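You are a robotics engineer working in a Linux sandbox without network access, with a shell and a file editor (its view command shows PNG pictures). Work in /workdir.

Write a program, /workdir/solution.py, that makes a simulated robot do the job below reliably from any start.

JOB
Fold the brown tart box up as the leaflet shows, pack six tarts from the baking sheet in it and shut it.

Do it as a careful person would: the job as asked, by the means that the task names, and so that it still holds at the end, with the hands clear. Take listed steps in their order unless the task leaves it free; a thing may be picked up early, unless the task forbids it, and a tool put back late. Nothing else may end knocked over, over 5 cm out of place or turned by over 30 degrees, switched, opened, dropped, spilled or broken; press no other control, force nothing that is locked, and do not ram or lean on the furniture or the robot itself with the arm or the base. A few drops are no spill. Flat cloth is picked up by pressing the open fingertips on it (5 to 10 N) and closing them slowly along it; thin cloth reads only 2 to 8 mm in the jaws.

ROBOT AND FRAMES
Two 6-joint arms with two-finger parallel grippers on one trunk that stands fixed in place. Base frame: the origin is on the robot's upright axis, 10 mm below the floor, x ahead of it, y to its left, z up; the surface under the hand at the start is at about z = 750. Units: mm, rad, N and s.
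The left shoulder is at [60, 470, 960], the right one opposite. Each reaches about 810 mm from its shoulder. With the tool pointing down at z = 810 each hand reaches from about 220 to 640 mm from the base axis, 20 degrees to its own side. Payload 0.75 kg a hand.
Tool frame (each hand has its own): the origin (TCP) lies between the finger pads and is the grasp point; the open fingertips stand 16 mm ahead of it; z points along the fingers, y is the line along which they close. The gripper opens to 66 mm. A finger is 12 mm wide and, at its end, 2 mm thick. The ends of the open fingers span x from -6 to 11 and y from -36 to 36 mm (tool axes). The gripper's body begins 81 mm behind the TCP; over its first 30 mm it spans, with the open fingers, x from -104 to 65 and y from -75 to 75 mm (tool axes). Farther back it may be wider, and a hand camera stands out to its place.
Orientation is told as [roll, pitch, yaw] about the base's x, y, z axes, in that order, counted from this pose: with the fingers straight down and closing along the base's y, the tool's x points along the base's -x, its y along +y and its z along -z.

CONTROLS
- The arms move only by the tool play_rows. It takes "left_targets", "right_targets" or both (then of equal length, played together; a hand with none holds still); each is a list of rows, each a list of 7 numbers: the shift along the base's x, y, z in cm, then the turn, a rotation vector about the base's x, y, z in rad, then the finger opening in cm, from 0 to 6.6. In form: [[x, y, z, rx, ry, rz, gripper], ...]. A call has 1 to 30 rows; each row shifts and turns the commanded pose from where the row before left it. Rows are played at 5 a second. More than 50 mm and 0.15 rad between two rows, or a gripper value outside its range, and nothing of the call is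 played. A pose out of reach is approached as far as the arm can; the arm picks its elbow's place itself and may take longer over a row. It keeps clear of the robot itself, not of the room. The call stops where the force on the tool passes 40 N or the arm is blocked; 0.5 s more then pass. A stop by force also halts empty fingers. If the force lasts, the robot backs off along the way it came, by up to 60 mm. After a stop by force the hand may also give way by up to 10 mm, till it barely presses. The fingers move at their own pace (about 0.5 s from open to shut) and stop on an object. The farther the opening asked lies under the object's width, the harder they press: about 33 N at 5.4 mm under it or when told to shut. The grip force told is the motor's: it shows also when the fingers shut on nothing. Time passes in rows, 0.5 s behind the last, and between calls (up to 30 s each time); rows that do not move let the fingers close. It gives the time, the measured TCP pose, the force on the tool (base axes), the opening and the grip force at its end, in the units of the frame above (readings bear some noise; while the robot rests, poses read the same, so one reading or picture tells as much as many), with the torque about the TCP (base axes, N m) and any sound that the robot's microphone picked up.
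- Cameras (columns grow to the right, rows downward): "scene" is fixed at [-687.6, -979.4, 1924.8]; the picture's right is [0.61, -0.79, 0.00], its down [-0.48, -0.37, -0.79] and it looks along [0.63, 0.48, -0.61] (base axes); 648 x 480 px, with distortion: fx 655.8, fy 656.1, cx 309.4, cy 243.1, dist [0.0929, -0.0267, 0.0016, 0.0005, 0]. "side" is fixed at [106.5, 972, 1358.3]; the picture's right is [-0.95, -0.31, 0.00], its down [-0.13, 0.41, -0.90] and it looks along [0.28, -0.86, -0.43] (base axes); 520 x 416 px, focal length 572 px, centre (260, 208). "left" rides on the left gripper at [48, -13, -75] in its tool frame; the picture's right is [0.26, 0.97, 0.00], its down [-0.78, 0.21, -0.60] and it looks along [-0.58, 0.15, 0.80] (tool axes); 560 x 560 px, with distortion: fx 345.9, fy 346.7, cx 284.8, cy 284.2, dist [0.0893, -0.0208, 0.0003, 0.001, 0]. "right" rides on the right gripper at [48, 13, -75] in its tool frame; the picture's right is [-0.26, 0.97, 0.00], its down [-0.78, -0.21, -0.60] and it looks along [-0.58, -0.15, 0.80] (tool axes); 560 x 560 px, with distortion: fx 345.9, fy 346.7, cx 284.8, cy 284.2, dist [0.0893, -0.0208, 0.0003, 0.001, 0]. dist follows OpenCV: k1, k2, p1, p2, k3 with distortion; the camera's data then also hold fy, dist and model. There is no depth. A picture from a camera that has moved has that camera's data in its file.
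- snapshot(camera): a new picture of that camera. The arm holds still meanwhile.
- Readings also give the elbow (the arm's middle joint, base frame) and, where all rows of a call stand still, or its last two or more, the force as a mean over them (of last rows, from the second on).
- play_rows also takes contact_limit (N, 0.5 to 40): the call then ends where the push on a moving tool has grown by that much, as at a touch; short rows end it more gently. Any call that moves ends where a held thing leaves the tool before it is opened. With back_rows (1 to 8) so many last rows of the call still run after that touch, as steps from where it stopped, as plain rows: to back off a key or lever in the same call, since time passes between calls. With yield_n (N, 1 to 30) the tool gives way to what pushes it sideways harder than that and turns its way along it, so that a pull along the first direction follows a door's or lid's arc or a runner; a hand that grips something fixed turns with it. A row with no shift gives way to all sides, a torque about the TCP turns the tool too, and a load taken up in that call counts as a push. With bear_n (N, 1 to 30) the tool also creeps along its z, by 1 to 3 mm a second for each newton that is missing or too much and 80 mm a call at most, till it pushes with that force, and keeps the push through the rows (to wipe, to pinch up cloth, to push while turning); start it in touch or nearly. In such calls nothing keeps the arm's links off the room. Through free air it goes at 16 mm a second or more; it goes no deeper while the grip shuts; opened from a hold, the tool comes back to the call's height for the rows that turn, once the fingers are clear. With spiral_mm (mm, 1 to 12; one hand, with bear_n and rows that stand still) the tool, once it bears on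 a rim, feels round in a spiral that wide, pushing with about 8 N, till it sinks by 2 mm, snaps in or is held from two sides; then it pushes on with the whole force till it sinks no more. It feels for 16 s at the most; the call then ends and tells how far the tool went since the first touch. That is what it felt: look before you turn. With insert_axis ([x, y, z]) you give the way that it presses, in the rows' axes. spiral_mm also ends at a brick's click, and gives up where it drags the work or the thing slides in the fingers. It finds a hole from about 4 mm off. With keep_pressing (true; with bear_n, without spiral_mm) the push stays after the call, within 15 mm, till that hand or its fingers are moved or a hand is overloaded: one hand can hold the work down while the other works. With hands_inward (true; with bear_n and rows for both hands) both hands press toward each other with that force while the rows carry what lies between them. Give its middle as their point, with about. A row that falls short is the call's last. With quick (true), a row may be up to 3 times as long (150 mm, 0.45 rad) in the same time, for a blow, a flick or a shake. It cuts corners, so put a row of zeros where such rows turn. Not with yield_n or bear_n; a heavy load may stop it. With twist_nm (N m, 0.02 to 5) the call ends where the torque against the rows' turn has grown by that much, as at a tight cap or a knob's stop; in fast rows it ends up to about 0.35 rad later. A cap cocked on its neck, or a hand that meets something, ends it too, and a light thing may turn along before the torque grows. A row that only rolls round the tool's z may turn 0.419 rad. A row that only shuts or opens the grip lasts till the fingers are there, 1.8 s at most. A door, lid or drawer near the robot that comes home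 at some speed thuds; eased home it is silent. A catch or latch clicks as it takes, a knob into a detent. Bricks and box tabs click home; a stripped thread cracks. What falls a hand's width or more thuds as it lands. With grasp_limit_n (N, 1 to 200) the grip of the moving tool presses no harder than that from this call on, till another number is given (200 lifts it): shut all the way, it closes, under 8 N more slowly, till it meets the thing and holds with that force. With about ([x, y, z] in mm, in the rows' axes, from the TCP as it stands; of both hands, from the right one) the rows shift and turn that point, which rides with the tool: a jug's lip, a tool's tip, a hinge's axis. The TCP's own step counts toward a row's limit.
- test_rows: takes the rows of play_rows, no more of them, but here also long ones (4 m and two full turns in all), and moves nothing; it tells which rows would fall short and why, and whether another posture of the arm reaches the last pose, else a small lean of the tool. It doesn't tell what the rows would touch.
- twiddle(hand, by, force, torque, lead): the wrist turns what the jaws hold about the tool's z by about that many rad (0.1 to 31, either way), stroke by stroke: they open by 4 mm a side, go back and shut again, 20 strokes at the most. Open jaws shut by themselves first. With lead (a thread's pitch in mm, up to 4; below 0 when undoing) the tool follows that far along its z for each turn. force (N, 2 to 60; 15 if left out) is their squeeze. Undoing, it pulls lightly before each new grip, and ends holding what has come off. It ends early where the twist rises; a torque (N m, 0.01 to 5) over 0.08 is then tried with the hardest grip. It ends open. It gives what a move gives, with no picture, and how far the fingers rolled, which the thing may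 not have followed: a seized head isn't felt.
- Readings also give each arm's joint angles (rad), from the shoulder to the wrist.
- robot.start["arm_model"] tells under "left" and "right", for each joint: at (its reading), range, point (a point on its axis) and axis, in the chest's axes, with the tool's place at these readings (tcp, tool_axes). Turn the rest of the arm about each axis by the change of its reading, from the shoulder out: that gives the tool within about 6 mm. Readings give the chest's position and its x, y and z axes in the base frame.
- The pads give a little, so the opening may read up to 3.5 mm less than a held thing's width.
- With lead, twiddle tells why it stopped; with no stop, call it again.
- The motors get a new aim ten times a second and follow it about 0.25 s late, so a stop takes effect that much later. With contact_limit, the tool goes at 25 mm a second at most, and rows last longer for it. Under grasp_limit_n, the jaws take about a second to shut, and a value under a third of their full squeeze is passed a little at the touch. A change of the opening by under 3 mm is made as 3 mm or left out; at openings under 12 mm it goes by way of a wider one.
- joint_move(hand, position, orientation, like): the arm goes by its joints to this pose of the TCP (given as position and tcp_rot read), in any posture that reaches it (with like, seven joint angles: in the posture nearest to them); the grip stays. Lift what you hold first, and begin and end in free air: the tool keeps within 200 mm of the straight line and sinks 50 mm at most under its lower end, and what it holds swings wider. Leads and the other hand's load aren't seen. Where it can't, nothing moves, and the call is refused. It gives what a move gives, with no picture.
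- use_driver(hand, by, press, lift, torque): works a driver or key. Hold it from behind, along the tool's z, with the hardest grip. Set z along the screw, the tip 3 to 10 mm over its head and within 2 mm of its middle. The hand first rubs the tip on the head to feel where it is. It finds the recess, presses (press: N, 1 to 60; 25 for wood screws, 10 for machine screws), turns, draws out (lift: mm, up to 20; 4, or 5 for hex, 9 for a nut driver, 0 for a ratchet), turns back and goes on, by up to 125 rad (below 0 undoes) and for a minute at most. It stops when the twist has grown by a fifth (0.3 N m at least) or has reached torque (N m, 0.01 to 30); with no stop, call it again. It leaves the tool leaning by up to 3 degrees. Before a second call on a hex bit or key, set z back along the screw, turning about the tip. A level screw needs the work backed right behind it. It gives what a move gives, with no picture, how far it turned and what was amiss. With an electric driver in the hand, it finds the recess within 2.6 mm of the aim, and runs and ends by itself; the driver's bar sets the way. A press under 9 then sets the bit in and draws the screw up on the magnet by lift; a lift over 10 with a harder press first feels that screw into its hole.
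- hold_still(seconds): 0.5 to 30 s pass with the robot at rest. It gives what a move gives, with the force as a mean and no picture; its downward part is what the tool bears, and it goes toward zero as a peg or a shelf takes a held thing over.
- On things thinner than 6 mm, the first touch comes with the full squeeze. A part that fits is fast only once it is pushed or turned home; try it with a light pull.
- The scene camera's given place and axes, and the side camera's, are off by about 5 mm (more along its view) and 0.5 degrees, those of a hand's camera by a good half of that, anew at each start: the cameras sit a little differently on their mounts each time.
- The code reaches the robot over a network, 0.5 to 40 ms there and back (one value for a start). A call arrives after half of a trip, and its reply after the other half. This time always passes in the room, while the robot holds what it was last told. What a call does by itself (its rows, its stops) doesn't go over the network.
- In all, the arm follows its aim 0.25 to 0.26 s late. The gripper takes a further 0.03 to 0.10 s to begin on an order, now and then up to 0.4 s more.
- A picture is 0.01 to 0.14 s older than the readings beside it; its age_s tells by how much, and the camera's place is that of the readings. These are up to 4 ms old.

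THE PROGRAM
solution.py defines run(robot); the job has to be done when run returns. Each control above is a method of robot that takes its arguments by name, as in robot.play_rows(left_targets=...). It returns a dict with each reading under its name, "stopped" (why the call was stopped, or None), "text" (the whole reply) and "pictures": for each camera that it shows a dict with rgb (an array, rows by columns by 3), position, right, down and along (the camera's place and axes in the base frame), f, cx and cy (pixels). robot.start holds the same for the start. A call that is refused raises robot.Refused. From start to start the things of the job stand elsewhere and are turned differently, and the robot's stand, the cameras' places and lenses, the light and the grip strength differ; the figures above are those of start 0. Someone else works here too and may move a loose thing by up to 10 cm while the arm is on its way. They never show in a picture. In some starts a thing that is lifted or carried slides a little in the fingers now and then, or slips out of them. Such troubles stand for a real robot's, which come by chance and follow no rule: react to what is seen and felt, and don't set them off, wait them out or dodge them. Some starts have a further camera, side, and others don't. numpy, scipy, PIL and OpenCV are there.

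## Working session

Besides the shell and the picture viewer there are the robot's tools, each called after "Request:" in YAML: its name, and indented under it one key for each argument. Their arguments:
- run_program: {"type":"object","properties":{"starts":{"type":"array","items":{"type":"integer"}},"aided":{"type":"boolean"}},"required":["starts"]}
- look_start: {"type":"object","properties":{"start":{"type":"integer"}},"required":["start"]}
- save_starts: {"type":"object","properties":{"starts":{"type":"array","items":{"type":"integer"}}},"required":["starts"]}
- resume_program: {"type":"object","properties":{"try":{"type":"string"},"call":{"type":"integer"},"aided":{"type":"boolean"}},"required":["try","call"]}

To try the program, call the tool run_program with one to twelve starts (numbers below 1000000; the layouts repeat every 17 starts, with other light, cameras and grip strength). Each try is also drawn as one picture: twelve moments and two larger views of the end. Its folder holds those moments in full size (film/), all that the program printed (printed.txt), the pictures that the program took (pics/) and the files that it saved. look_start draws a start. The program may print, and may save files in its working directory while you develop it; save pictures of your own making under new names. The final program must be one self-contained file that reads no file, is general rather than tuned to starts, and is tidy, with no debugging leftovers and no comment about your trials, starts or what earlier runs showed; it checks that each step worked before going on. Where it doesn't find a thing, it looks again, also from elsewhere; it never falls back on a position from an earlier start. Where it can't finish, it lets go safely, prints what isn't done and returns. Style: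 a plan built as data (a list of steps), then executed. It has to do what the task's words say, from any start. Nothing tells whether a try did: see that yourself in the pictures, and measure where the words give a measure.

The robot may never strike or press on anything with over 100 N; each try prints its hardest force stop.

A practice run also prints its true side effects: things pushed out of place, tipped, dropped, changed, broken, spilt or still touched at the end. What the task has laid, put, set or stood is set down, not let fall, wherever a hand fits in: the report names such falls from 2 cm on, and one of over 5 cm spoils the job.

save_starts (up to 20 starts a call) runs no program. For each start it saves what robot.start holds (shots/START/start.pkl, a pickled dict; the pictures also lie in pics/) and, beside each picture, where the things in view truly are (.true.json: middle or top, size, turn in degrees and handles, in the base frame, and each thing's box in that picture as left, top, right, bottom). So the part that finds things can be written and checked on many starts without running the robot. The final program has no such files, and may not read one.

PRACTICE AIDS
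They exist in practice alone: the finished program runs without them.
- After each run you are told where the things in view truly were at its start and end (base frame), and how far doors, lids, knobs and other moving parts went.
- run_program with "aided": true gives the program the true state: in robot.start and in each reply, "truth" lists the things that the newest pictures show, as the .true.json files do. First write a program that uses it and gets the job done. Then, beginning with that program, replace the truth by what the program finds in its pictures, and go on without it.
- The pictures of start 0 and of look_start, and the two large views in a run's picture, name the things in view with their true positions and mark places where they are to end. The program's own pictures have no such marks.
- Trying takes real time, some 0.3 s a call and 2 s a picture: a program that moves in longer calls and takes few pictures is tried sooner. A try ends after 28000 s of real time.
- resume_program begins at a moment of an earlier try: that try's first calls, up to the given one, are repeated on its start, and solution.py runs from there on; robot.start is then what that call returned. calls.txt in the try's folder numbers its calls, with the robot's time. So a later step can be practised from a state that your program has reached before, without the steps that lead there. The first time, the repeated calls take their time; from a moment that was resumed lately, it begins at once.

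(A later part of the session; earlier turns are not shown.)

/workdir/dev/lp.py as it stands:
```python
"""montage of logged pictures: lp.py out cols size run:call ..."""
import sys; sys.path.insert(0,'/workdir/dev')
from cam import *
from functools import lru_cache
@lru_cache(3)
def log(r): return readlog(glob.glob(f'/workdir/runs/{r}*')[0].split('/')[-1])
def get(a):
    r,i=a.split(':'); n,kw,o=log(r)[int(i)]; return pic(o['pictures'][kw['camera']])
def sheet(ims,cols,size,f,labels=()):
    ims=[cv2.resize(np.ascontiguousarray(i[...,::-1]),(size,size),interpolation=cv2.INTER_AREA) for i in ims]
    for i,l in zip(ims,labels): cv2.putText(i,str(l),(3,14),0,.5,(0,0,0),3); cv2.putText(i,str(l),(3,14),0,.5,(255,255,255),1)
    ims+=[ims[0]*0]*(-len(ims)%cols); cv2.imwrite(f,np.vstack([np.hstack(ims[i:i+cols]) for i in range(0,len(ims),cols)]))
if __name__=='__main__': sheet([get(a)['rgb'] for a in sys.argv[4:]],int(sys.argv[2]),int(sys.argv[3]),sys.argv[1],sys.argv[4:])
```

```bash
cd /workdir; cat src/d_room.py src/e_bench.py src/z_dev.py dev/r1.py dev/S.py
```

```text
# ---------------------------------------------------------------- the room

CELL = 5.0
LEAFLET_HEIGHT, SHEET_HEIGHT = 290.0, 30.0


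def signed_distance(region):
    outside, inside = (cv2.distanceTransform(part.astype(np.uint8), cv2.DIST_L2, 5) for part in (~region, region))
    return CELL * np.clip(outside - inside, -1000, 1000)


def opened(mask, size):
    return cv2.morphologyEx(mask.astype(np.uint8), cv2.MORPH_OPEN, cv2.getStructuringElement(cv2.MORPH_ELLIPSE, (size, size)))


class Room:
    """The table's level, and maps of the distance from the leaflet, the baking sheet and the table's edge."""

    def __init__(self, level):
        self.level, self.grid = level, table_grid(level, CELL)
        self.from_leaflet = 480 - self.grid[..., 0]
        self.from_sheet = np.full(self.grid.shape[:2], -100.0)
        self.from_edge = self.from_sheet.copy()

    def at(self, distances, points):
        cells = np.clip(np.round((points - self.grid[0, 0])[:, :2] / CELL), 0, np.array(distances.shape) - 1)
        return distances[tuple(cells.astype(int).T)]

    def clearance(self, points):
        height = points[:, 2] - self.level
        return min(np.maximum(self.at(self.from_leaflet, points) + 0.25 * height, height - LEAFLET_HEIGHT).min(),
                   np.maximum(self.at(self.from_sheet, points), height - SHEET_HEIGHT).min())

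    def covered(self, outlines):
        mask = np.zeros(self.grid.shape[:2], np.uint8)
        for corners in outlines:
            cv2.fillConvexPoly(mask, np.round((corners - self.grid[0, 0])[:, 1::-1] / CELL).astype(np.int32), 1)
        return mask > 0

    def bare(self, views, from_blank):
        """Where one of a camera's pictures shows the colour that the table has round the blank."""
        tints = []
        for view in views:
            red, green, _ = cv2.split(cv2.GaussianBlur(view.rgb, (0, 0), 1))
            seen, tint = view.sample(self.grid, (green - red) / (green + red + 40))
            tints.append(np.where(seen & (unit(view.eye - self.grid)[..., 2] > 0.4), tint, np.nan))
        tints = np.array(tints)
        card, table = np.nanmedian(tints[:, from_blank < -10]), np.nanmedian(tints[:, abs(from_blank - 20) < 10])
        return ((tints - card) / (table - card) > 0.72).any(0)

    def chart(self, views, box):
        """Map the table, and what stands on it: the baking sheet is the small thing nearest to the box's front."""
        from_blank = signed_distance(self.covered(box.corners().values()))
        bare = np.any([self.bare([view for view in views if view.arm.name == name], from_blank) for name in HANDS], 0)
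        _, parts = cv2.connectedComponents(opened(bare | (from_blank < 12), 5))
        free = parts == np.median(parts[from_blank < 0])
        table = self.covered([self.grid[free][cv2.convexHull(np.argwhere(free).astype(np.int32), returnPoints=False)[:, 0]]])
        count, things = cv2.connectedComponents(opened(table & ~free, 9))
        things = [(signed_distance(things == number) < 16) & table & ~free for number in range(1, count)]
        front = box.origin + 300 * heading(box.yaw + 90)
        small = [thing for thing in things if 20000 < thing.sum() * CELL ** 2 < 65000]
        if not small:
            raise Failed("the baking sheet is not to be seen")
        sheet = min(small, key=lambda thing: np.linalg.norm(self.grid[thing].mean(0) - front))
        self.from_sheet, self.from_edge = signed_distance(sheet), -signed_distance(table)
        self.from_leaflet = signed_distance(np.any([thing for thing in things if thing.sum() * CELL ** 2 > 20000], 0) & ~sheet)


# ---------------------------------------------------------------- moving among things

def block(*spans):
    return np.array(list(itertools.product(*(np.linspace(a, b, int((b - a) / 40) + 2) for a, b in spans))))


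HAND_BODY = np.r_[block((-30, 30), (-75, 75), (-151, -97)), block((-106, -40), (-22, 22), (-151, -104)),
                  block((40, 65), (-25, 25), (-111, -84)), block((-30, 30), (-32, 32), (-246, -190))]


def hand_points(pose):
    return pose.p + np.r_[HAND_BODY, finger(pose.gap, 1, step=36), finger(pose.gap, -1, step=36)] @ pose.R.T


def aimed(place, target, yaw):
    """An open hand at the place whose camera has the target in clear view."""
    way = unit(target - 50 * heading(yaw) - place)
    return Pose(place, tool(yaw, np.degrees(np.arccos(-way[2])), np.degrees(np.arctan2(way[1], way[0]))), 66)


class Bench(Mover):
    """The robot at its table: it knows the room and the box, and finds ways clear of them."""

    def __init__(self, robot):
        super().__init__(robot)
        self.left, self.right = self.arms["left"], self.arms["right"]
        self.room, self.box = Room(745.0), None
        for arm in self.arms.values():
            arm.find_mount(self.robot.snapshot(camera=arm.name)["pictures"][arm.name])
            self.anchor(arm)

    def other(self, arm):
        return self.left if arm is self.right else self.right

    def clearance(self, arm, q, gap):
        """How far the hand is from the things on the table and from the robot's own deck."""
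        _, _, tcp, R = arm.links(q)
        as_read = hand_points(Pose(tcp + TCP_TO_TIPS * R[:, 2], R, gap))
        return min(self.room.clearance(hand_points(replace(arm.tips(q), gap=gap))),
                   np.maximum(as_read[:, 0] - ROBOT_FRONT, as_read[:, 2] - ROBOT_DECK).min(),
                   np.maximum(np.hypot(*(as_read - arm.shoulder).T[:2]) - 105, as_read[:, 2] - 1030).min())

    def free_air(self, arm, q):
        points = hand_points(arm.tips(q))
        gaps = [self.clearance(arm, q, arm.gap), points[:, 2].min() - self.room.level - 10,
                cdist(points, hand_points(self.other(arm).tips())).min() - 20]
        if self.box:
            card = self.box.cloud()
            gaps.append(np.maximum(cdist(points[:, :2], card[:, :2]) - 20, points[:, 2:] - card[:, 2]).min())
        return min(gaps)

    def travel(self, arm, pose, near=USUAL_POSTURE):
        """Go to the pose by the joints, with the arm raised on the way as far as is needed."""
        if not arm.anchored:
            self.anchor(arm)
        start, goal = arm.planned, arm.solve(pose, near)
        wanted = min(25, self.free_air(arm, start), self.free_air(arm, goal)) - 3
        routes = []
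        for lift in (0, 0.1, 0.2, 0.35, 0.5):
            raised = [np.clip(q - lift * vec(0, 1, 0.3, 0, 0, 0), *JOINT_RANGE.T) for q in (start, goal)] if lift else []
            route = [start, *raised, goal]
            room = min(self.free_air(arm, q) for a, b in zip(route, route[1:])
                       for q in np.linspace(a, b, int(np.abs(b - a) @ [12, 12, 10, 4, 4, 2]) + 2))
            routes.append((room, -lift, route))
            if room >= wanted:
                break
        self.swing(arm, max(routes)[2], pose)

    def park(self, arm):
        pose = Pose(vec(300, -400 * arm.side, self.room.level + 260), tool(20 * arm.side), 66)
        if np.linalg.norm(arm.goal.p - pose.p) > 40:
            self.travel(arm, pose)

    def picture(self, arm):
        return View(self.robot.snapshot(camera=arm.name)["pictures"][arm.name], arm)

    def view_from(self, arm, pose):
        self.travel(arm, pose)
        return self.picture(arm)

    def comfortable(self, arm, pose):
        try:
            q = arm.solve(pose, USUAL_POSTURE)
        except Unreachable:
            return False
        return arm.ease(q) > 10 and self.clearance(arm, q, pose.gap) > 20

    # ------------------------------------------------------------ the first look round

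    def overviews(self, arm):
        places = {"right": ((230, -250, 0), (330, -520, 80), (240, -480, 0), (370, -90, -90), (260, -60, 10)),
                  "left": ((330, 420, -70), (250, 300, 0), (270, 100, 0), (400, 120, 50))}
        return [Pose(vec(x, y, self.room.level + 290), tool(yaw), 66) for x, y, yaw in places[arm.name]]

    def calibration_poses(self, arm, view, count):
        """Poses as unlike each other as can be, from which much of the blank's outline is seen."""
        options, trial = [], copy.copy(view)
        for x, y, height, yaw in itertools.product((250, 340, 430), range(-550, 351, 100), (130, 250), range(-135, 136, 45)):
            place = vec(x, y, self.room.level + height)
            along = np.clip(0.6 * self.box.local(place)[1], -200, 90)
            pose = aimed(place, self.box.origin + along * heading(self.box.yaw + 90), yaw)
            if pose.R[2, 2] < -cos(48) and self.comfortable(arm, pose):
                q = arm.solve(pose, USUAL_POSTURE)
                trial.eye, trial.axes = arm.camera(q)
                if abs(q[3]) < 1.6 and abs(q[5]) < 2.2 and looseness(trial.edges(self.box, 1).slope).trace() < 2.5:
                    options.append((q * [3, 1.5, 1.5, 1.5, 1.5, 1], pose))
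        chosen = options[:1]
        while len(chosen) < min(count, len(options)):
            chosen.append(max(options, key=lambda option: min(np.linalg.norm(option[0] - q) for q, _ in chosen)))
        return [pose for _, pose in sorted(chosen, key=lambda option: option[0][5])]

    def find_blank(self, views):
        """The best of the places at which the pictures may show the flat blank."""
        places = [(merit(place, [view]), place) for view in views
                  for place in likely_places(Box(vec(350, -200, self.room.level), 0), view) if sight_blank(view, place)]
        if not places:
            raise Failed("the flat box is not to be seen")
        return max(places, key=lambda place: place[0])[1]

    def survey(self):
        """Find the blank, calibrate both arms on its outline, and map the table."""
        views, sightings, self.box = [], [], None
        for arm in (self.right, self.left):
            self.park(self.other(arm))
            first = [self.view_from(arm, pose) for pose in self.overviews(arm)]
            self.box = self.box or self.find_blank(first)
            poses = self.calibration_poses(arm, first[0], 9)
            for view in itertools.chain(first, (self.view_from(arm, pose) for pose in poses)):
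                views.append(view)
                if sighting := sight_blank(view, self.box):
                    sightings.append(sighting)
                    self.box, misfits = calibrate(self.arms, self.box, sightings)
        for reach in (12, 4):
            sightings = [sighting for view in views if (sighting := sight_blank(view, self.box, reach))]
            self.box, misfits = calibrate(self.arms, self.box, sightings)
        self.views, self.sightings, self.misfits = views, sightings, misfits


# ---------------------------------------------------------------- DEV ONLY
import os, pickle, time, traceback, builtins
np.set_printoptions(precision=1, suppress=True, linewidth=200)
def short(n):
    if not n.startswith('brown'): return n
    return n[15:].replace('left','far').replace('right','near').replace('lid ','') or 'floor'
def abbr(k): return {'front wall':'c1','wall top':'c2','inner wall':'c3','back wall':'c4'}.get(k) or (''.join(w[0] for w in k.split()).upper() if ' ' in k else k)
class Logger:
    def __init__(s,robot):
        s._r=robot; s.start=robot.start; s.Refused=robot.Refused; s._f=open('log.pkl','wb'); s.n=0; s.truth={}; s.old={}; s._put('start',{},robot.start)
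    def _put(s,name,kw,o):
        for t in o.get('truth',[]): s.truth[short(t['name'])]=t
        for l in o['text'].split('\n') if name not in ('start','snapshot') else []:
            if l and not l.startswith(('left_','right_','clock','chest','right joints','left joints','stops so')): dbg(f'#{s.n} TEXT',l[:130])
        e={k:v for k,v in o.items() if k not in('pictures','text')}
        e['pictures']={c:{**p,'rgb':cv2.imencode('.jpg',p['rgb'],[1,97,cv2.IMWRITE_JPEG_SAMPLING_FACTOR,cv2.IMWRITE_JPEG_SAMPLING_FACTOR_444])[1]} for c,p in o.get('pictures',{}).items()}
        pickle.dump((name,kw,e),s._f); s._f.flush()
    def __getattr__(s,name):
        def f(**kw):
            s.n+=1
            o=getattr(s._r,name)(**kw); s._put(name,kw,o); return o
        return f
    def state(s):
        if 'floor' not in s.truth: return ''
        b=s.truth['floor']; now={k:round(t['now']) for k,t in s.truth.items() if 'now' in t}; now['box']=(*map(int,b['centre'][:2]),round((b['yaw'])%360-180))+((b['tilt'],) if b['tilt'] else ()); old=s.old; s.old=now
        return ' '.join(f"{abbr(k)}={v}".replace(' ','') for k,v in now.items() if old.get(k,0)!=v)
_dbg=open('dbg.txt','w')
def dbg(*a): _dbg.write(' '.join(map(str,a))+'\n'); _dbg.flush()
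def run(robot):
    m=Bench(Logger(robot)); t0=time.time(); m.survey()
    dbg(m.box.origin,round(m.box.yaw,1),m.robot.state(),len(m.views),[sum(s.view.arm is a for s in m.sightings) for a in (m.right,m.left)],m.misfits.round(),round(time.time()-t0))
    a=m.right; m.park(m.left); m.room=Room(m.box.origin[2])
    p=Pose(vec(0,-60,CARD),tool(20),66); P=m.box.place(p); m.travel(a,P.up(70)); m.glide(a,P.up(3),speed=12); m.glide(a,P,replace(P,force=-12*Z),speed=4)
    B=Box(m.box.origin+vec(-10,-50,0),m.box.yaw*.4); Q=B.place(p); m.glide(a,replace(Q,force=-12*Z),speed=8); dbg('drag',B.origin,round(B.yaw),a.force,a.tips().p-Q.p); m.glide(a,Q.up(80),speed=12); m.picture(a); dbg(m.robot.state())
"""loads src/*.py into this module for offline tests"""
import sys,glob,time; sys.path.insert(0,'/workdir/dev')
for _f in sorted(glob.glob('/workdir/src/[a-y]_*.py')): exec(compile(open(_f).read(),_f,'exec'))
from lp import *
np.set_printoptions(precision=2,suppress=True,linewidth=200)
def short(n):
    if not n.startswith('brown'): return n
    return n[15:].replace('left','far').replace('right','near').replace('lid ','') or 'floor'
def abbr(k): return {'front wall':'c1','wall top':'c2','inner wall':'c3','back wall':'c4'}.get(k) or (''.join(w[0] for w in k.split()).upper() if ' ' in k else k)
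def true_box(T,z):
    b=T['floor']; box=Box(vec(*b['centre'][:2],z),b['yaw']%360-180)
    for k in PANELS: box.angles[k]=T.get(k,{}).get('now',0.0)
    return box
def draw(v,box,reach=2.5):
    im=np.ascontiguousarray(v.lens['rgb']).copy(); im[v.hidden>0]=im[v.hidden>0]*.7+(0,0,70)
    for c in box.corners().values():
        P=np.concatenate([np.linspace(a,b,8) for a,b in zip(c,np.roll(c,-1,0))]); cv2.polylines(im,[(v.project(P)*16).astype(np.int32)],True,(255,0,255),1,cv2.LINE_AA,4)
    return im
def views_of(d,upto=None):
    L=readlog(d); st=L[0][2]; arms={h:Arm(h) for h in HANDS}; V=[]; T={}
    for h,a in arms.items(): a.read(st); a.find_mount(st['pictures'][h])
    for i,(n,kw,o) in enumerate(L[:upto]):
        for t in o.get('truth',[]): T[short(t['name'])]=t
        if n!='snapshot':
            for a in arms.values(): a.read(o)
        elif i>4 and kw['camera'] in HANDS: a=arms[kw['camera']]; v=View(pic(o['pictures'][a.name]),a); v.i=i; v.T=dict(T); v.truth=o.get('truth',[]); V.append(v)
    return arms,V
def surveyed(d):
    """arms, views, box of a run's survey (cached calibration)"""
    arms,V=views_of(d,75); V=V[:27]; f=f'/tmp/cal_{d}.pkl'
    try: E,o,y=pickle.load(open(f,'rb')); box=Box(o,y)
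    except Exception:
        T=V[0].T; box=true_box(T,T['floor']['foot_top_z'][0]); S_=[]
        for v in V:
            if g:=sight_blank(v,box): S_.append(g); box,m=calibrate(arms,box,S_)
        for r in (12,4): box,m=calibrate(arms,box,[g for v in V if (g:=sight_blank(v,box,r))])
        E={h:a.errors for h,a in arms.items()}; pickle.dump((E,box.origin,box.yaw),open(f,'wb'))
    for h in HANDS: arms[h].errors[:]=E[h]
    for v in V: v.eye,v.axes=v.arm.camera(v.q)
    return arms,V,box
SURVEYS=['057_start6']+[f'058_start{s}' for s in (2,4,8,9,10,13,15,16)]
```

```bash
cd /workdir; cat dev/p_fold.py; echo ------; cat dev/y1.py; echo ------; cat dev/y2.py
```

```text
TOE_IN, START_TILT, MOST_TILT, SLIDING = 5.5, -3.0, 45.0, 60.0


class Stroke:
    """One finger bears on the card inside a crease; the other takes the face's edge up and over as the hand leans in."""

    def __init__(self, crease, outward, length, yaw, start, inside, lean=0.0):
        self.crease, self.outward, self.length, self.yaw = vec(*crease, 0), outward, length, yaw
        self.start, self.inside, self.lean = start, inside, lean

    def edge(self, angle, tilt):
        """The face's outer edge from the bearing fingertip: across the jaws, and up along the fingers."""
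        out = self.inside + self.length * cos(angle) + CARD / 2 * sin(angle)
        high = self.length * sin(angle) - CARD / 2 * (1 + cos(angle)) - 2 * sin(max(tilt, 0))
        return out * cos(tilt) + high * sin(tilt), high * cos(tilt) - out * sin(tilt)

    def gap(self, angle, tilt):
        if angle < 90 + tilt - TOE_IN:
            across, along = self.edge(angle, tilt)
            return across - along * sin(TOE_IN)
        high = CARD / 2 + 2 * sin(max(tilt, 0))
        return (CARD / 2 + self.inside * sin(angle) + high * cos(angle)) / sin(angle - tilt)

    def pose(self, tilt, gap, press=0.0, squeeze=0.0):
        R, out = tool(self.yaw, tilt, self.outward), heading(self.outward)
        sign = np.sign(R[:, 1] @ out)
        tip = self.crease - self.inside * out + (CARD - 0.3 + 2 * sin(max(tilt, 0))) * Z
        tip, R = tip - 6 * abs(sin(self.lean)) * R[:, 2], R @ turn(Y, -self.lean)
        leaning = tilt > START_TILT
        return Pose(tip + sign * R[:, 1] * gap / 2, R, gap - squeeze, -press * (Z + 0.15 * leaning * out),
                    -sign * gap / 2 * leaning)

    def lifting(self):
        """Pairs of fold angle and tilt at which the edge stays put on the pad."""
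        held, pairs = self.edge(self.start, START_TILT)[1], [(self.start, START_TILT)]
        tilts = np.arange(START_TILT, 90, 0.25)
        while pairs[-1][0] - pairs[-1][1] < SLIDING:
            angle = pairs[-1][0] + 6
            tilt = min(tilts, key=lambda t: abs(self.edge(angle, t)[1] - held))
            if tilt > MOST_TILT:
                break
            pairs.append((angle, tilt))
        return pairs

    def closing(self, goal):
        """The pairs that follow once the edge can slide on the pad; at last the fingertip pushes the face."""
        first, leaning = self.lifting()[-1]
        pairs, radius = [], self.length - 19
        for angle in np.linspace(first, goal, int((goal - first) / 6) + 2)[1:] if first - leaning >= SLIDING else []:
            upright = max(angle, 90)
            tilt = np.degrees(np.arctan2(radius * sin(upright) - CARD / 2 * (1 + cos(upright)) + 2,
                                         self.inside + radius * cos(upright)))
            share = min(1, (angle - first) / min(30, goal - first))
            tilt = leaning + share * (min(tilt, MOST_TILT) - leaning)
            across, along = self.edge(angle, tilt)
            if across + along * sin(TOE_IN) < 2:
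                break
            pairs.append((angle, tilt))
        return pairs
------
KEY=398; TZ=739.0
def stroke(m,c,out,L,yaw,start,goal,inside=26,lean=0,press=None,over=0,stay=False):
    a=m.R; first=start<12; press=press or 20; reach=L*cos(start)+1.5*sin(start)+5; tuck=min(L*sin(start)*.148+3.5,L*sin(start)*.5); reach-=tuck
    d=min(16 if first else 99,inside,65.5-reach); k=Stroke(c,out,L,yaw,start,d,lean); G=d+reach
    p=k.pose(START_TILT,G); w=replace(p,p=p.p+(tuck+over-(66-G)/2*stay)*heading(out),gap=66 if stay else G); m.fly(a,w.up(75)); m.go(a,w.up(max(7,L*sin(start)*.5)),speed=10,tag=None)
    m.go(a,p.up(2),p,replace(p,force=-6*Z),speed=3,tag=f'down {d:.0f}')
    def at(t,share,gap): q=k.pose(t,g,press); return replace(q,lever=q.lever*share,gap=gap)
    if start<45:
        k.inside-=2; k.crease=k.crease-heading(out)*1; g=k.gap(start,START_TILT); C=k.lifting()
        m.go(a,k.pose(START_TILT,g,6),k.pose(START_TILT,g,6),at(-2.9,.3,g),speed=4,tag=None,grasp_limit_n=9)
        sl=9 if first else 6
        m.go(a,at(-2.8,.5,g-sl),at(-2.6,.7,g-sl),at(-2.3,.9,g-sl),at(-1.5,1,g-sl),at(0,1,g-sl),*[k.pose(t,k.gap(f,t),press-t/12,sl*np.clip((SLIDING-f+t)/25,0,1)) for f,t in C[1:]],speed=15,tag=str(np.round(C[-1])),grasp_limit_n=9 if first else 7)
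        C2=k.closing(goal); C+=C2
    else:
        C=k.lifting()[1:]+k.closing(goal); C2=C; m.go(a,k.pose(-2.9,G,press),speed=4,tag=None)
    if C2: m.go(a,*[k.pose(t,k.gap(f,t),press) for f,t in C2],speed=7,tag=str(np.round(C[-1])),grasp_limit_n=200)
    f,t=C[-1]
    if stay: return k,t
    m.robot.hold_still(seconds=3)
    back=[k.pose(u,k.gap(h,u),8) for h,u in C[::-2] if 110<h<f-5] if f>145 else [k.pose(t,min(66,k.gap(f,t)+12),8)]; t=max(t,30)
    m.go(a,*back,k.pose(t*.5,66,5),k.pose(t*.4,66).up(10),k.pose(0,66).up(75),speed=12,tag='free',grasp_limit_n=200); m.look()
    return f
def inner(m,n=1):
    for i in range(n):
        m.fly(m.R,Pose(vec(-20,120,120),tool(0),66)); m.look('right'); A=m.box.angles; t=A['wall top']+A['inner wall']; print('-- inner',t)
        stroke(m,vec(-20,132.7),90,54.1,0,t*.94,80)
def fold(m,name,along,yaw,goal,inside=26,lean=0):
    P=PANELS[name]; c=vec(*P.crease)+along*heading(P.outward+90)[:2]
    m.fly(m.R,Pose(vec(*c,150),tool(yaw),66)); m.look('right')
    for i in range(6):
        print('--',name,m.box.angles[name])
        if stroke(m,c,P.outward,P.length,yaw,m.box.angles[name],goal,inside,lean)>goal-3: break
def hold(m,name,along,rho,yaw,gap=30,angle=None):
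    P=PANELS[name]; f=m.box.angles[name] if angle is None else angle
    return Pose(vec(*P.crease,1.5)+along*heading(P.outward+90)+rho*(cos(f)*heading(P.outward)+sin(f)*Z),tool(yaw,f-90,P.outward),gap)
def carry(m,name,x,y,yaw):
    a=m.R; p=hold(m,name,0,22,90,45,91); m.fly(a,p.up(60)); m.go(a,replace(p,p=p.p-35*p.R[:,2]),p,speed=8,tag='at'); m.grip(a,0,20); p=replace(p,gap=0)
    m.box=Box(vec(x,y,TZ),yaw,m.box.angles); m.go(a,p,speed=10,tag='moved'); m.grip(a,45); p=replace(p,gap=45); m.go(a,replace(p,p=p.p-60*p.R[:,2]),speed=15,tag='off'); m.look()

def ear(m,name,A=(20,-39),end=152,lean=0,press=19,flip=False):
    a=m.R; sx=1 if 'far' in name else -1; sy=1 if 'front' in name else -1; H=vec(*PANELS[name].crease,0); ea,eb=-sx*X,sy*Y
    Lr=turn(Y,sx*lean); tipA=H+A[0]*ea+A[1]*eb+3*Z; A=vec(*A)
    def pose(d,gap,press=0):
        v=sin(d)*ea+cos(d)*eb; o=np.degrees(np.arctan2(v[1],v[0])); R=Lr@tool(o+sg*90,6+lean*max(0,-sin(d)),o); s=np.sign(R[:,1]@v)
        return Pose(tipA+s*R[:,1]*gap/2,R,gap,-press*Z,-s*gap/2)
    v=sin(-18)*ea+cos(-18)*eb; mid=np.degrees(np.arctan2(v[1],v[0])); w=m.box.place(Pose(H,np.eye(3),0)).p-a.shoulder; az=np.degrees(np.arctan2(w[1],w[0]))
    sg=max((1,-1),key=lambda s:cos(mid+s*90+m.box.yaw-az))
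    path=[(-65,66),(-18,66),(0,58),(14,44),(30,30),(46,18),(end-90,6)]
    p=pose(*path[0]); m.fly(a,p.up(130)); m.look('right'); m.go(a,p.up(60),p.up(6),speed=10,tag=None); m.go(a,p,pose(*path[0],press),speed=3,tag='down')
    fine=lambda P:[pose(*(np.array(P[i])*(1-u)+np.array(P[i+1])*u),press) for i in range(len(P)-1) for u in (.34,.67,1)]
    m.go(a,*fine(path),speed=9,tag='end'); m.robot.hold_still(seconds=3)
    q=pose(0,58); m.go(a,pose(46,20,press),pose(30,33,press),pose(14,47,press),pose(0,58,5),q.up(6),q.up(130),speed=14,tag='free'); m.look('right')
def chain(c1,c2,c3):
    d=lambda f:vec(0,cos(f),sin(f)); p2=vec(0,81.6,1.5)+51.1*d(c1); p3=p2+6.7*d(c1+c2); return p2,p3,p3+47.4*d(c1+c2+c3),d
def press_floor(m,a,x,y,yaw,tilt,toward,press=20):
    p=Pose(vec(x,y,3+6*sin(tilt)),tool(yaw,tilt,toward),8); m.fly(a,p.up(90)); m.go(a,p.up(6),speed=12,tag=None); m.go(a,p,replace(p,force=-press*Z),speed=4,tag='hold'); return p
def spatula(x,c,s,tilt,gap=66,yaw=0):
    _,_,E,d=chain(*c); f=sum(c); R=turn(Z,25*np.clip((c[0]-35)/45,0,1))@tool(yaw,tilt,-90); sg=np.sign(R[1,1]); tip=E+1.5*d(f-90)-s*d(max(f,90-tilt-5.5))+x*X
    return Pose(tip-sg*R[:,1]*gap/2,R,gap)

def straddle(x,c,s,gap,tilt=0,yaw=0):
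    _,_,E,d=chain(*c); f=sum(c); R=tool(yaw,tilt,90); sg=np.sign(R[1,1]); tip=E+1.5*d(f-90)-s*d(f)+x*X
    if gap is None: gap=83.1-tip[1]-(52-tip[2])*.096+1
    return Pose(tip+sg*R[:,1]*gap/2,R,gap)

def fold2(m,goal,inside):
    m.fly(m.R,Pose(vec(0,110,150),tool(0),66)); m.look('right')
    for i in range(7):
        A=m.box.angles; t=A['wall top']+A['inner wall']*.88; print('-- c2',t)
        if stroke(m,vec(0,132.7),90,54.1,0,t,goal,inside)>goal-3: break

def fold3(m,goal):
    m.fly(m.R,Pose(vec(0,110,150),tool(0),66)); m.look('right')
    for i in range(7):
        A=m.box.angles; t=A['wall top']*1.14+A['inner wall']; print('-- c3',t)
        if stroke(m,vec(0,139.4),90,47.4,0,t,goal if t>55 else min(goal,140),2 if t<20 else 26 if t<55 else 54,press=20)>goal-3: break
def vee(x,c1,rho,gap,tilt=45,lean=0):
    d=lambda f:vec(0,cos(f),sin(f)); E=vec(x,81.6,1.5)+59.3*d(c1)+1.5*d(c1-90); R=tool(0,tilt,-90); sg=np.sign(R[1,1])
    tip=E-(59.3-rho)*d(max(c1,90-tilt-5.5))
    return Pose(tip-sg*R[:,1]*gap/2,R@turn(Y,-lean),gap)
def straddle(x,c,r,gap=None,yaw=0,lean=10):
    _,p3,_,d=chain(*c); f=sum(c); R=tool(yaw); tip=p3+1.5*d(f-90)+r*d(f)+x*X
    if gap is None: gap=83.1-tip[1]
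    return Pose(tip+Y*gap/2,R@turn(Y,lean),gap)

def cap(x,y,z,gap,tilt=45):
    R=tool(0,tilt,-90); return Pose(vec(x,y,z)+np.sign(R[1,1])*R[:,1]*gap/2,R,gap)
def hood(x,c,r,gap,off=0):
    _,p3,_,d=chain(*c); f=sum(c); t=p3+(1.5+off)*d(f-90)+r*d(f); return cap(x,t[1],t[2],gap)
------
class Knee(Stroke):
    c3=72
    def knee(s,angle): return max(0,angle-s.c3,s.start*s.share)
    def edge(s,angle,tilt):
        k=s.knee(angle)
        out=s.inside+6.7*cos(k)+s.length*cos(angle)+1.5*sin(angle); high=6.7*sin(k)+s.length*sin(angle)-1.5*(1+cos(angle))-2*sin(max(tilt,0))
        return out*cos(tilt)+high*sin(tilt),high*cos(tilt)-out*sin(tilt)
    def gap(s,angle,tilt):
        if angle<90+tilt-TOE_IN:
            a,b=s.edge(angle,tilt); return a-b*sin(TOE_IN)
        k=s.knee(angle); high=1.5+2*sin(max(tilt,0))-6.7*sin(k)
        return (1.5+(s.inside+6.7*cos(k))*sin(angle)+high*cos(angle))/sin(angle-tilt)
def draw(m,c3max,known,goal,inside,x=0):
    a=m.R; A=m.box.angles; start=A['wall top']+A['inner wall']; k=Knee(vec(x,132.7),90,47.4,0,start,0); k.c3=c3max; k.share=A["wall top"]/max(start,1)
    out,high=k.edge(start,0); tuck=high*.148+3.5; reach=max(out+5-tuck,9); k.inside=min(inside,65.5-reach); G=k.inside+reach
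    p=k.pose(START_TILT,G); w=replace(p,p=p.p+tuck*Y); m.fly(a,w.up(75)); m.go(a,w.up(high*.5),speed=10,tag=None)
    m.go(a,p.up(2),p,replace(p,force=-6*Z),k.pose(-2.9,G,20),speed=3,tag=f'down {k.inside:.0f}')
    C=k.lifting(); f0,t0=C[-1]; f1=max(f0+1,known); t1=max(t0,min(f1-84.5,24))
    C+=[(f,np.interp(f,(f0,f1,goal),(t0,t1,47))) for f in np.linspace(f0,goal,int((goal-f0)/6)+2)[1:]]
    for i in range(0,len(C),4): m.go(a,*[k.pose(t,k.gap(f,t),20) for f,t in C[i:i+4]],speed=7,tag=str(np.round(C[:i+4][-1])),grasp_limit_n=200)
    f,t=C[-1]; m.robot.hold_still(seconds=3)
    back=[k.pose(u,k.gap(h,u),8) for h,u in C[::-2] if 110<h<f-5] if f>145 else [k.pose(t,min(66,k.gap(f,t)+12),8)]; t=max(t,30)
    m.go(a,*back,k.pose(t*.5,66,5),k.pose(t*.4,66).up(10),k.pose(0,66).up(75),speed=12,tag='free',grasp_limit_n=200); m.look()
def straddle(x,c,r,gap=None,yaw=0,lean=10,tilt=0):
    _,p3,_,d=chain(*c); f=sum(c); R=tool(yaw,tilt,90); tip=p3+1.5*d(f-90)+r*d(f)+x*X
    if gap is None: gap=83.1-tip[1]
    return Pose(tip+R[:,1]*np.sign(R[1,1])*gap/2,R@turn(Y,lean),gap)
def upright(m,L):
    a,b=m.L,m.R
    m.fly(m.R,Pose(vec(0,60,150),tool(0),66)); m.look('right'); x=-78
    m.fly(a,cap(x-20,200,190,60))
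    k,t=stroke(m,vec(12,81.6),90,L,0,m.box.angles['front wall'],88,26,press=20,stay=True); m.look('left')
    m.go(a,cap(x,56,115,60),cap(x,56,75,60),speed=12,tag='over')
    for z in (58,48): m.go(a,cap(x,56,z,48),speed=4,tag='cap')
    m.glide(b,replace(b.goal,force=-5*Z)); g=b.goal; s=np.sign(g.R[1,1]); g=replace(g,p=g.p+s*g.R[:,1]*(66-g.gap)/2,gap=66,lever=-s*33); m.glide(b,g,g.up(3),replace(g.up(3),p=g.p+3*Z-70*g.R[:,2]),replace(g.up(3),p=g.p+70*Z-90*g.R[:,2]),speed=10); m.show(b,'off'); x=66; m.look()
    q=straddle(x,(84,85,28),26,50); m.fly(b,q.up(70)); m.look('right','left')
    m.go(b,q.up(5),straddle(x,(84,88,38),26,32),speed=6,tag='on')
    g=a.goal; m.glide(a,replace(g,p=g.p+vec(0,0,15),gap=66),replace(g,p=g.p+vec(-25,60,40),gap=66),replace(g,p=g.p+vec(-50,160,90),gap=66),speed=12); m.show(a,'away')
def lidpt(x,c4,c5,r,depth=0):
    d=lambda f:vec(0,-cos(f),sin(f)); return vec(x,-81.6,1.5)+51*d(c4)+r*d(c4+c5)+depth*d(c4+c5+90)
def raise_back(m):
    a,b=m.L,m.R
    h=Pose(vec(-50,78.5,18),tool(0),40); m.fly(a,h.up(90)); m.go(a,h,speed=10,tag=None); m.grip(a,0); m.show(a,'holds')
    for sx in (1,-1): flatten(m,sx)
    def w(f,gap): return Pose(lidpt(102.2,f,0,85,20),tool(90,np.interp(f,(0,60),(-15,15)),-90),gap)
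    m.fly(b,w(0,36).up(90)); m.look('right'); m.go(b,w(0,36),speed=10,tag='at'); m.grip(b,0,15)
    for F in ((5,10,20),(30,40),(50,60)): m.go(b,*[w(f,0) for f in F],speed=8,tag=str(F[-1]))
    m.robot.hold_still(seconds=3); m.go(b,*[w(f,0) for f in (50,40,32)],speed=8,tag='back'); m.grip(b,36); p=w(32,36)
    m.go(b,replace(p,p=p.p-70*p.R[:,2]),speed=12,tag='off'); m.glide(b,b.goal.up(70),speed=20)
    m.grip(a,40); m.go(a,h.up(90),speed=15); m.look('left')
def pusher(x,c4,c5,r=125,tilt=30):
    d=lambda f:vec(0,-cos(f),sin(f)); f=c4+c5
    tip=lidpt(x,c4,c5,153,-1.5)-(153-r)*d(max(f,111-tilt))
    return Pose(tip+2.5*d(max(f,81)-90)*(1 if f<150 else .6),tool(0,tilt,90),0)

def flatten(m,sx):
    b=m.R
    def P(f,extra=0):
        d=vec(-sx*sin(f),-cos(f),0); n=vec(sx*cos(f),-sin(f),0)
        return Pose(vec(106.4*sx,-78.2+4.5,34)+28*d+(1.5+extra+11*abs(n[0])+9*abs(n[1]))*n,tool(0,16,90),0)
    m.fly(b,P(80,8).up(130,gap=66)); m.look('right'); m.go(b,P(80,8).up(40),P(80,8),*[P(f) for f in np.arange(80,171,10)],speed=8,tag='ear'); m.robot.hold_still(seconds=3)
    m.go(b,*[P(f) for f in np.arange(160,89,-20)],P(85,4),P(85,4).up(90),speed=14,tag='free')
def raise_back(m):
    a,b=m.L,m.R
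    h=Pose(vec(-50,78.5,18),tool(0),40); m.fly(a,h.up(90)); m.go(a,h,speed=10,tag=None); m.grip(a,0); m.show(a,'holds')
    for sx in (1,-1): flatten(m,sx)
    def w(f,gap): return Pose(lidpt(102.2,f,0,70,22),tool(90,f-40,-90),gap)
    p=w(0,40); q=replace(p,p=p.p-60*p.R[:,2]); m.fly(b,q.up(40)); m.look('right'); m.go(b,q,p,speed=10,tag='at'); m.grip(b,0,12)
    for F in ((10,20,30,40),(50,60,70)): m.go(b,*[w(f,0) for f in F],speed=8,tag=str(F[-1]))
    m.robot.hold_still(seconds=3); m.go(b,*[w(f,0) for f in (60,50,36)],speed=8,tag='back'); m.grip(b,36); p=w(36,36)
    m.go(b,replace(p,p=p.p-70*p.R[:,2]),speed=12,tag='off'); m.glide(b,b.goal.up(50),speed=20); m.look('right','scene')
    m.grip(a,40); m.go(a,h.up(70),speed=15); m.look('left')
def tucker(x,phi,flap,r=126,d=28,off=0,press=0):
    A=lidpt(x,90,90-phi,r,-1.5); e=lambda f:vec(0,cos(f),sin(f)); B=lidpt(x,90,90-phi,153)+d*e(phi-flap)+(1.5+off)*e(phi-flap+90)
    v=B-A; return Pose((A+B)/2,tool(0,np.degrees(np.arctan2(-v[2],v[1])),-90),np.linalg.norm(v))
def shut(m,again=False):
    a,b=m.L,m.R
    s=Pose(vec(-45,76,56),tool(0,45,-90),0); m.fly(a,s.up(40)); m.go(a,s.up(3),replace(s,force=-12*Z),tag='horn')
    x=55; p=pusher(x,*((45,48,14) if again else (22,0))); q=replace(p,p=p.p-25*Y); m.fly(b,q.up(130)); m.go(b,q,p,speed=10,tag='behind')
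    for C in (((35,0),(45,0),(55,0),(65,3)),((78,5),(88,8),(89,20),(89,32)),((89,42),(90,52),(90,59))) if not again else (((60,48,14),(75,48,14),(91,50,14)),((91,56,30),(91,59,70),(90,60,115))): m.go(b,*[pusher(x,*c) for c in C],speed=8,tag=str(C[-1]))
    m.go(a,replace(s,p=s.p+vec(0,8,6)),replace(s,p=s.p+vec(0,90,40),gap=66),speed=12,tag='away')
    m.go(b,pusher(x,90,69,110),speed=6,tag='low'); m.look('left'); f=m.box.angles['flap']; xl=-50
    t=tucker(xl,21,f,off=6); m.go(a,replace(t,p=t.p+vec(0,80,40)),t.up(25),t,speed=10,tag='over'); m.go(a,tucker(xl,20,f+5),tag='on')
    k=Pose(vec(xl,-85,14),tool(0,35,90),0); m.glide(b,b.goal.up(20)); m.go(b,replace(k,p=vec(40,-100,100)),replace(k,p=k.p-12*Y),k,speed=10,tag='back')
    m.go(a,tucker(xl,21,75),tucker(xl,22,90),tucker(xl,22,103),tucker(xl,20,116),speed=4,tag='tucked'); m.look('left')
    m.go(a,tucker(xl,11,116,d=24),speed=4,tag='in'); m.look('left')
    def top(phi,gap,tilt,press=0): t=lidpt(xl,90,90-phi,126,-1.5); return replace(cap(xl,t[1],t[2],gap,tilt),force=-press*Z)
    m.go(a,top(10,34,25),top(10,38,8),top(8,50,2),speed=4,tag='roll'); m.go(a,top(4,60,2),top(0,60,2),speed=4,tag='shut'); m.go(a,top(-1,60,2,3),speed=4,tag='press'); m.robot.hold_still(seconds=3)
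    m.go(b,replace(k,p=k.p-15*Y),replace(k,p=k.p+vec(0,-60,120),gap=66),speed=12,tag='off')
    t=top(0,60,2); m.go(a,t.up(8),replace(t,p=t.p+vec(0,60,100)),speed=8,tag='off'); m.look('left','right'); m.robot.hold_still(seconds=30); m.look('left','right','scene')
```

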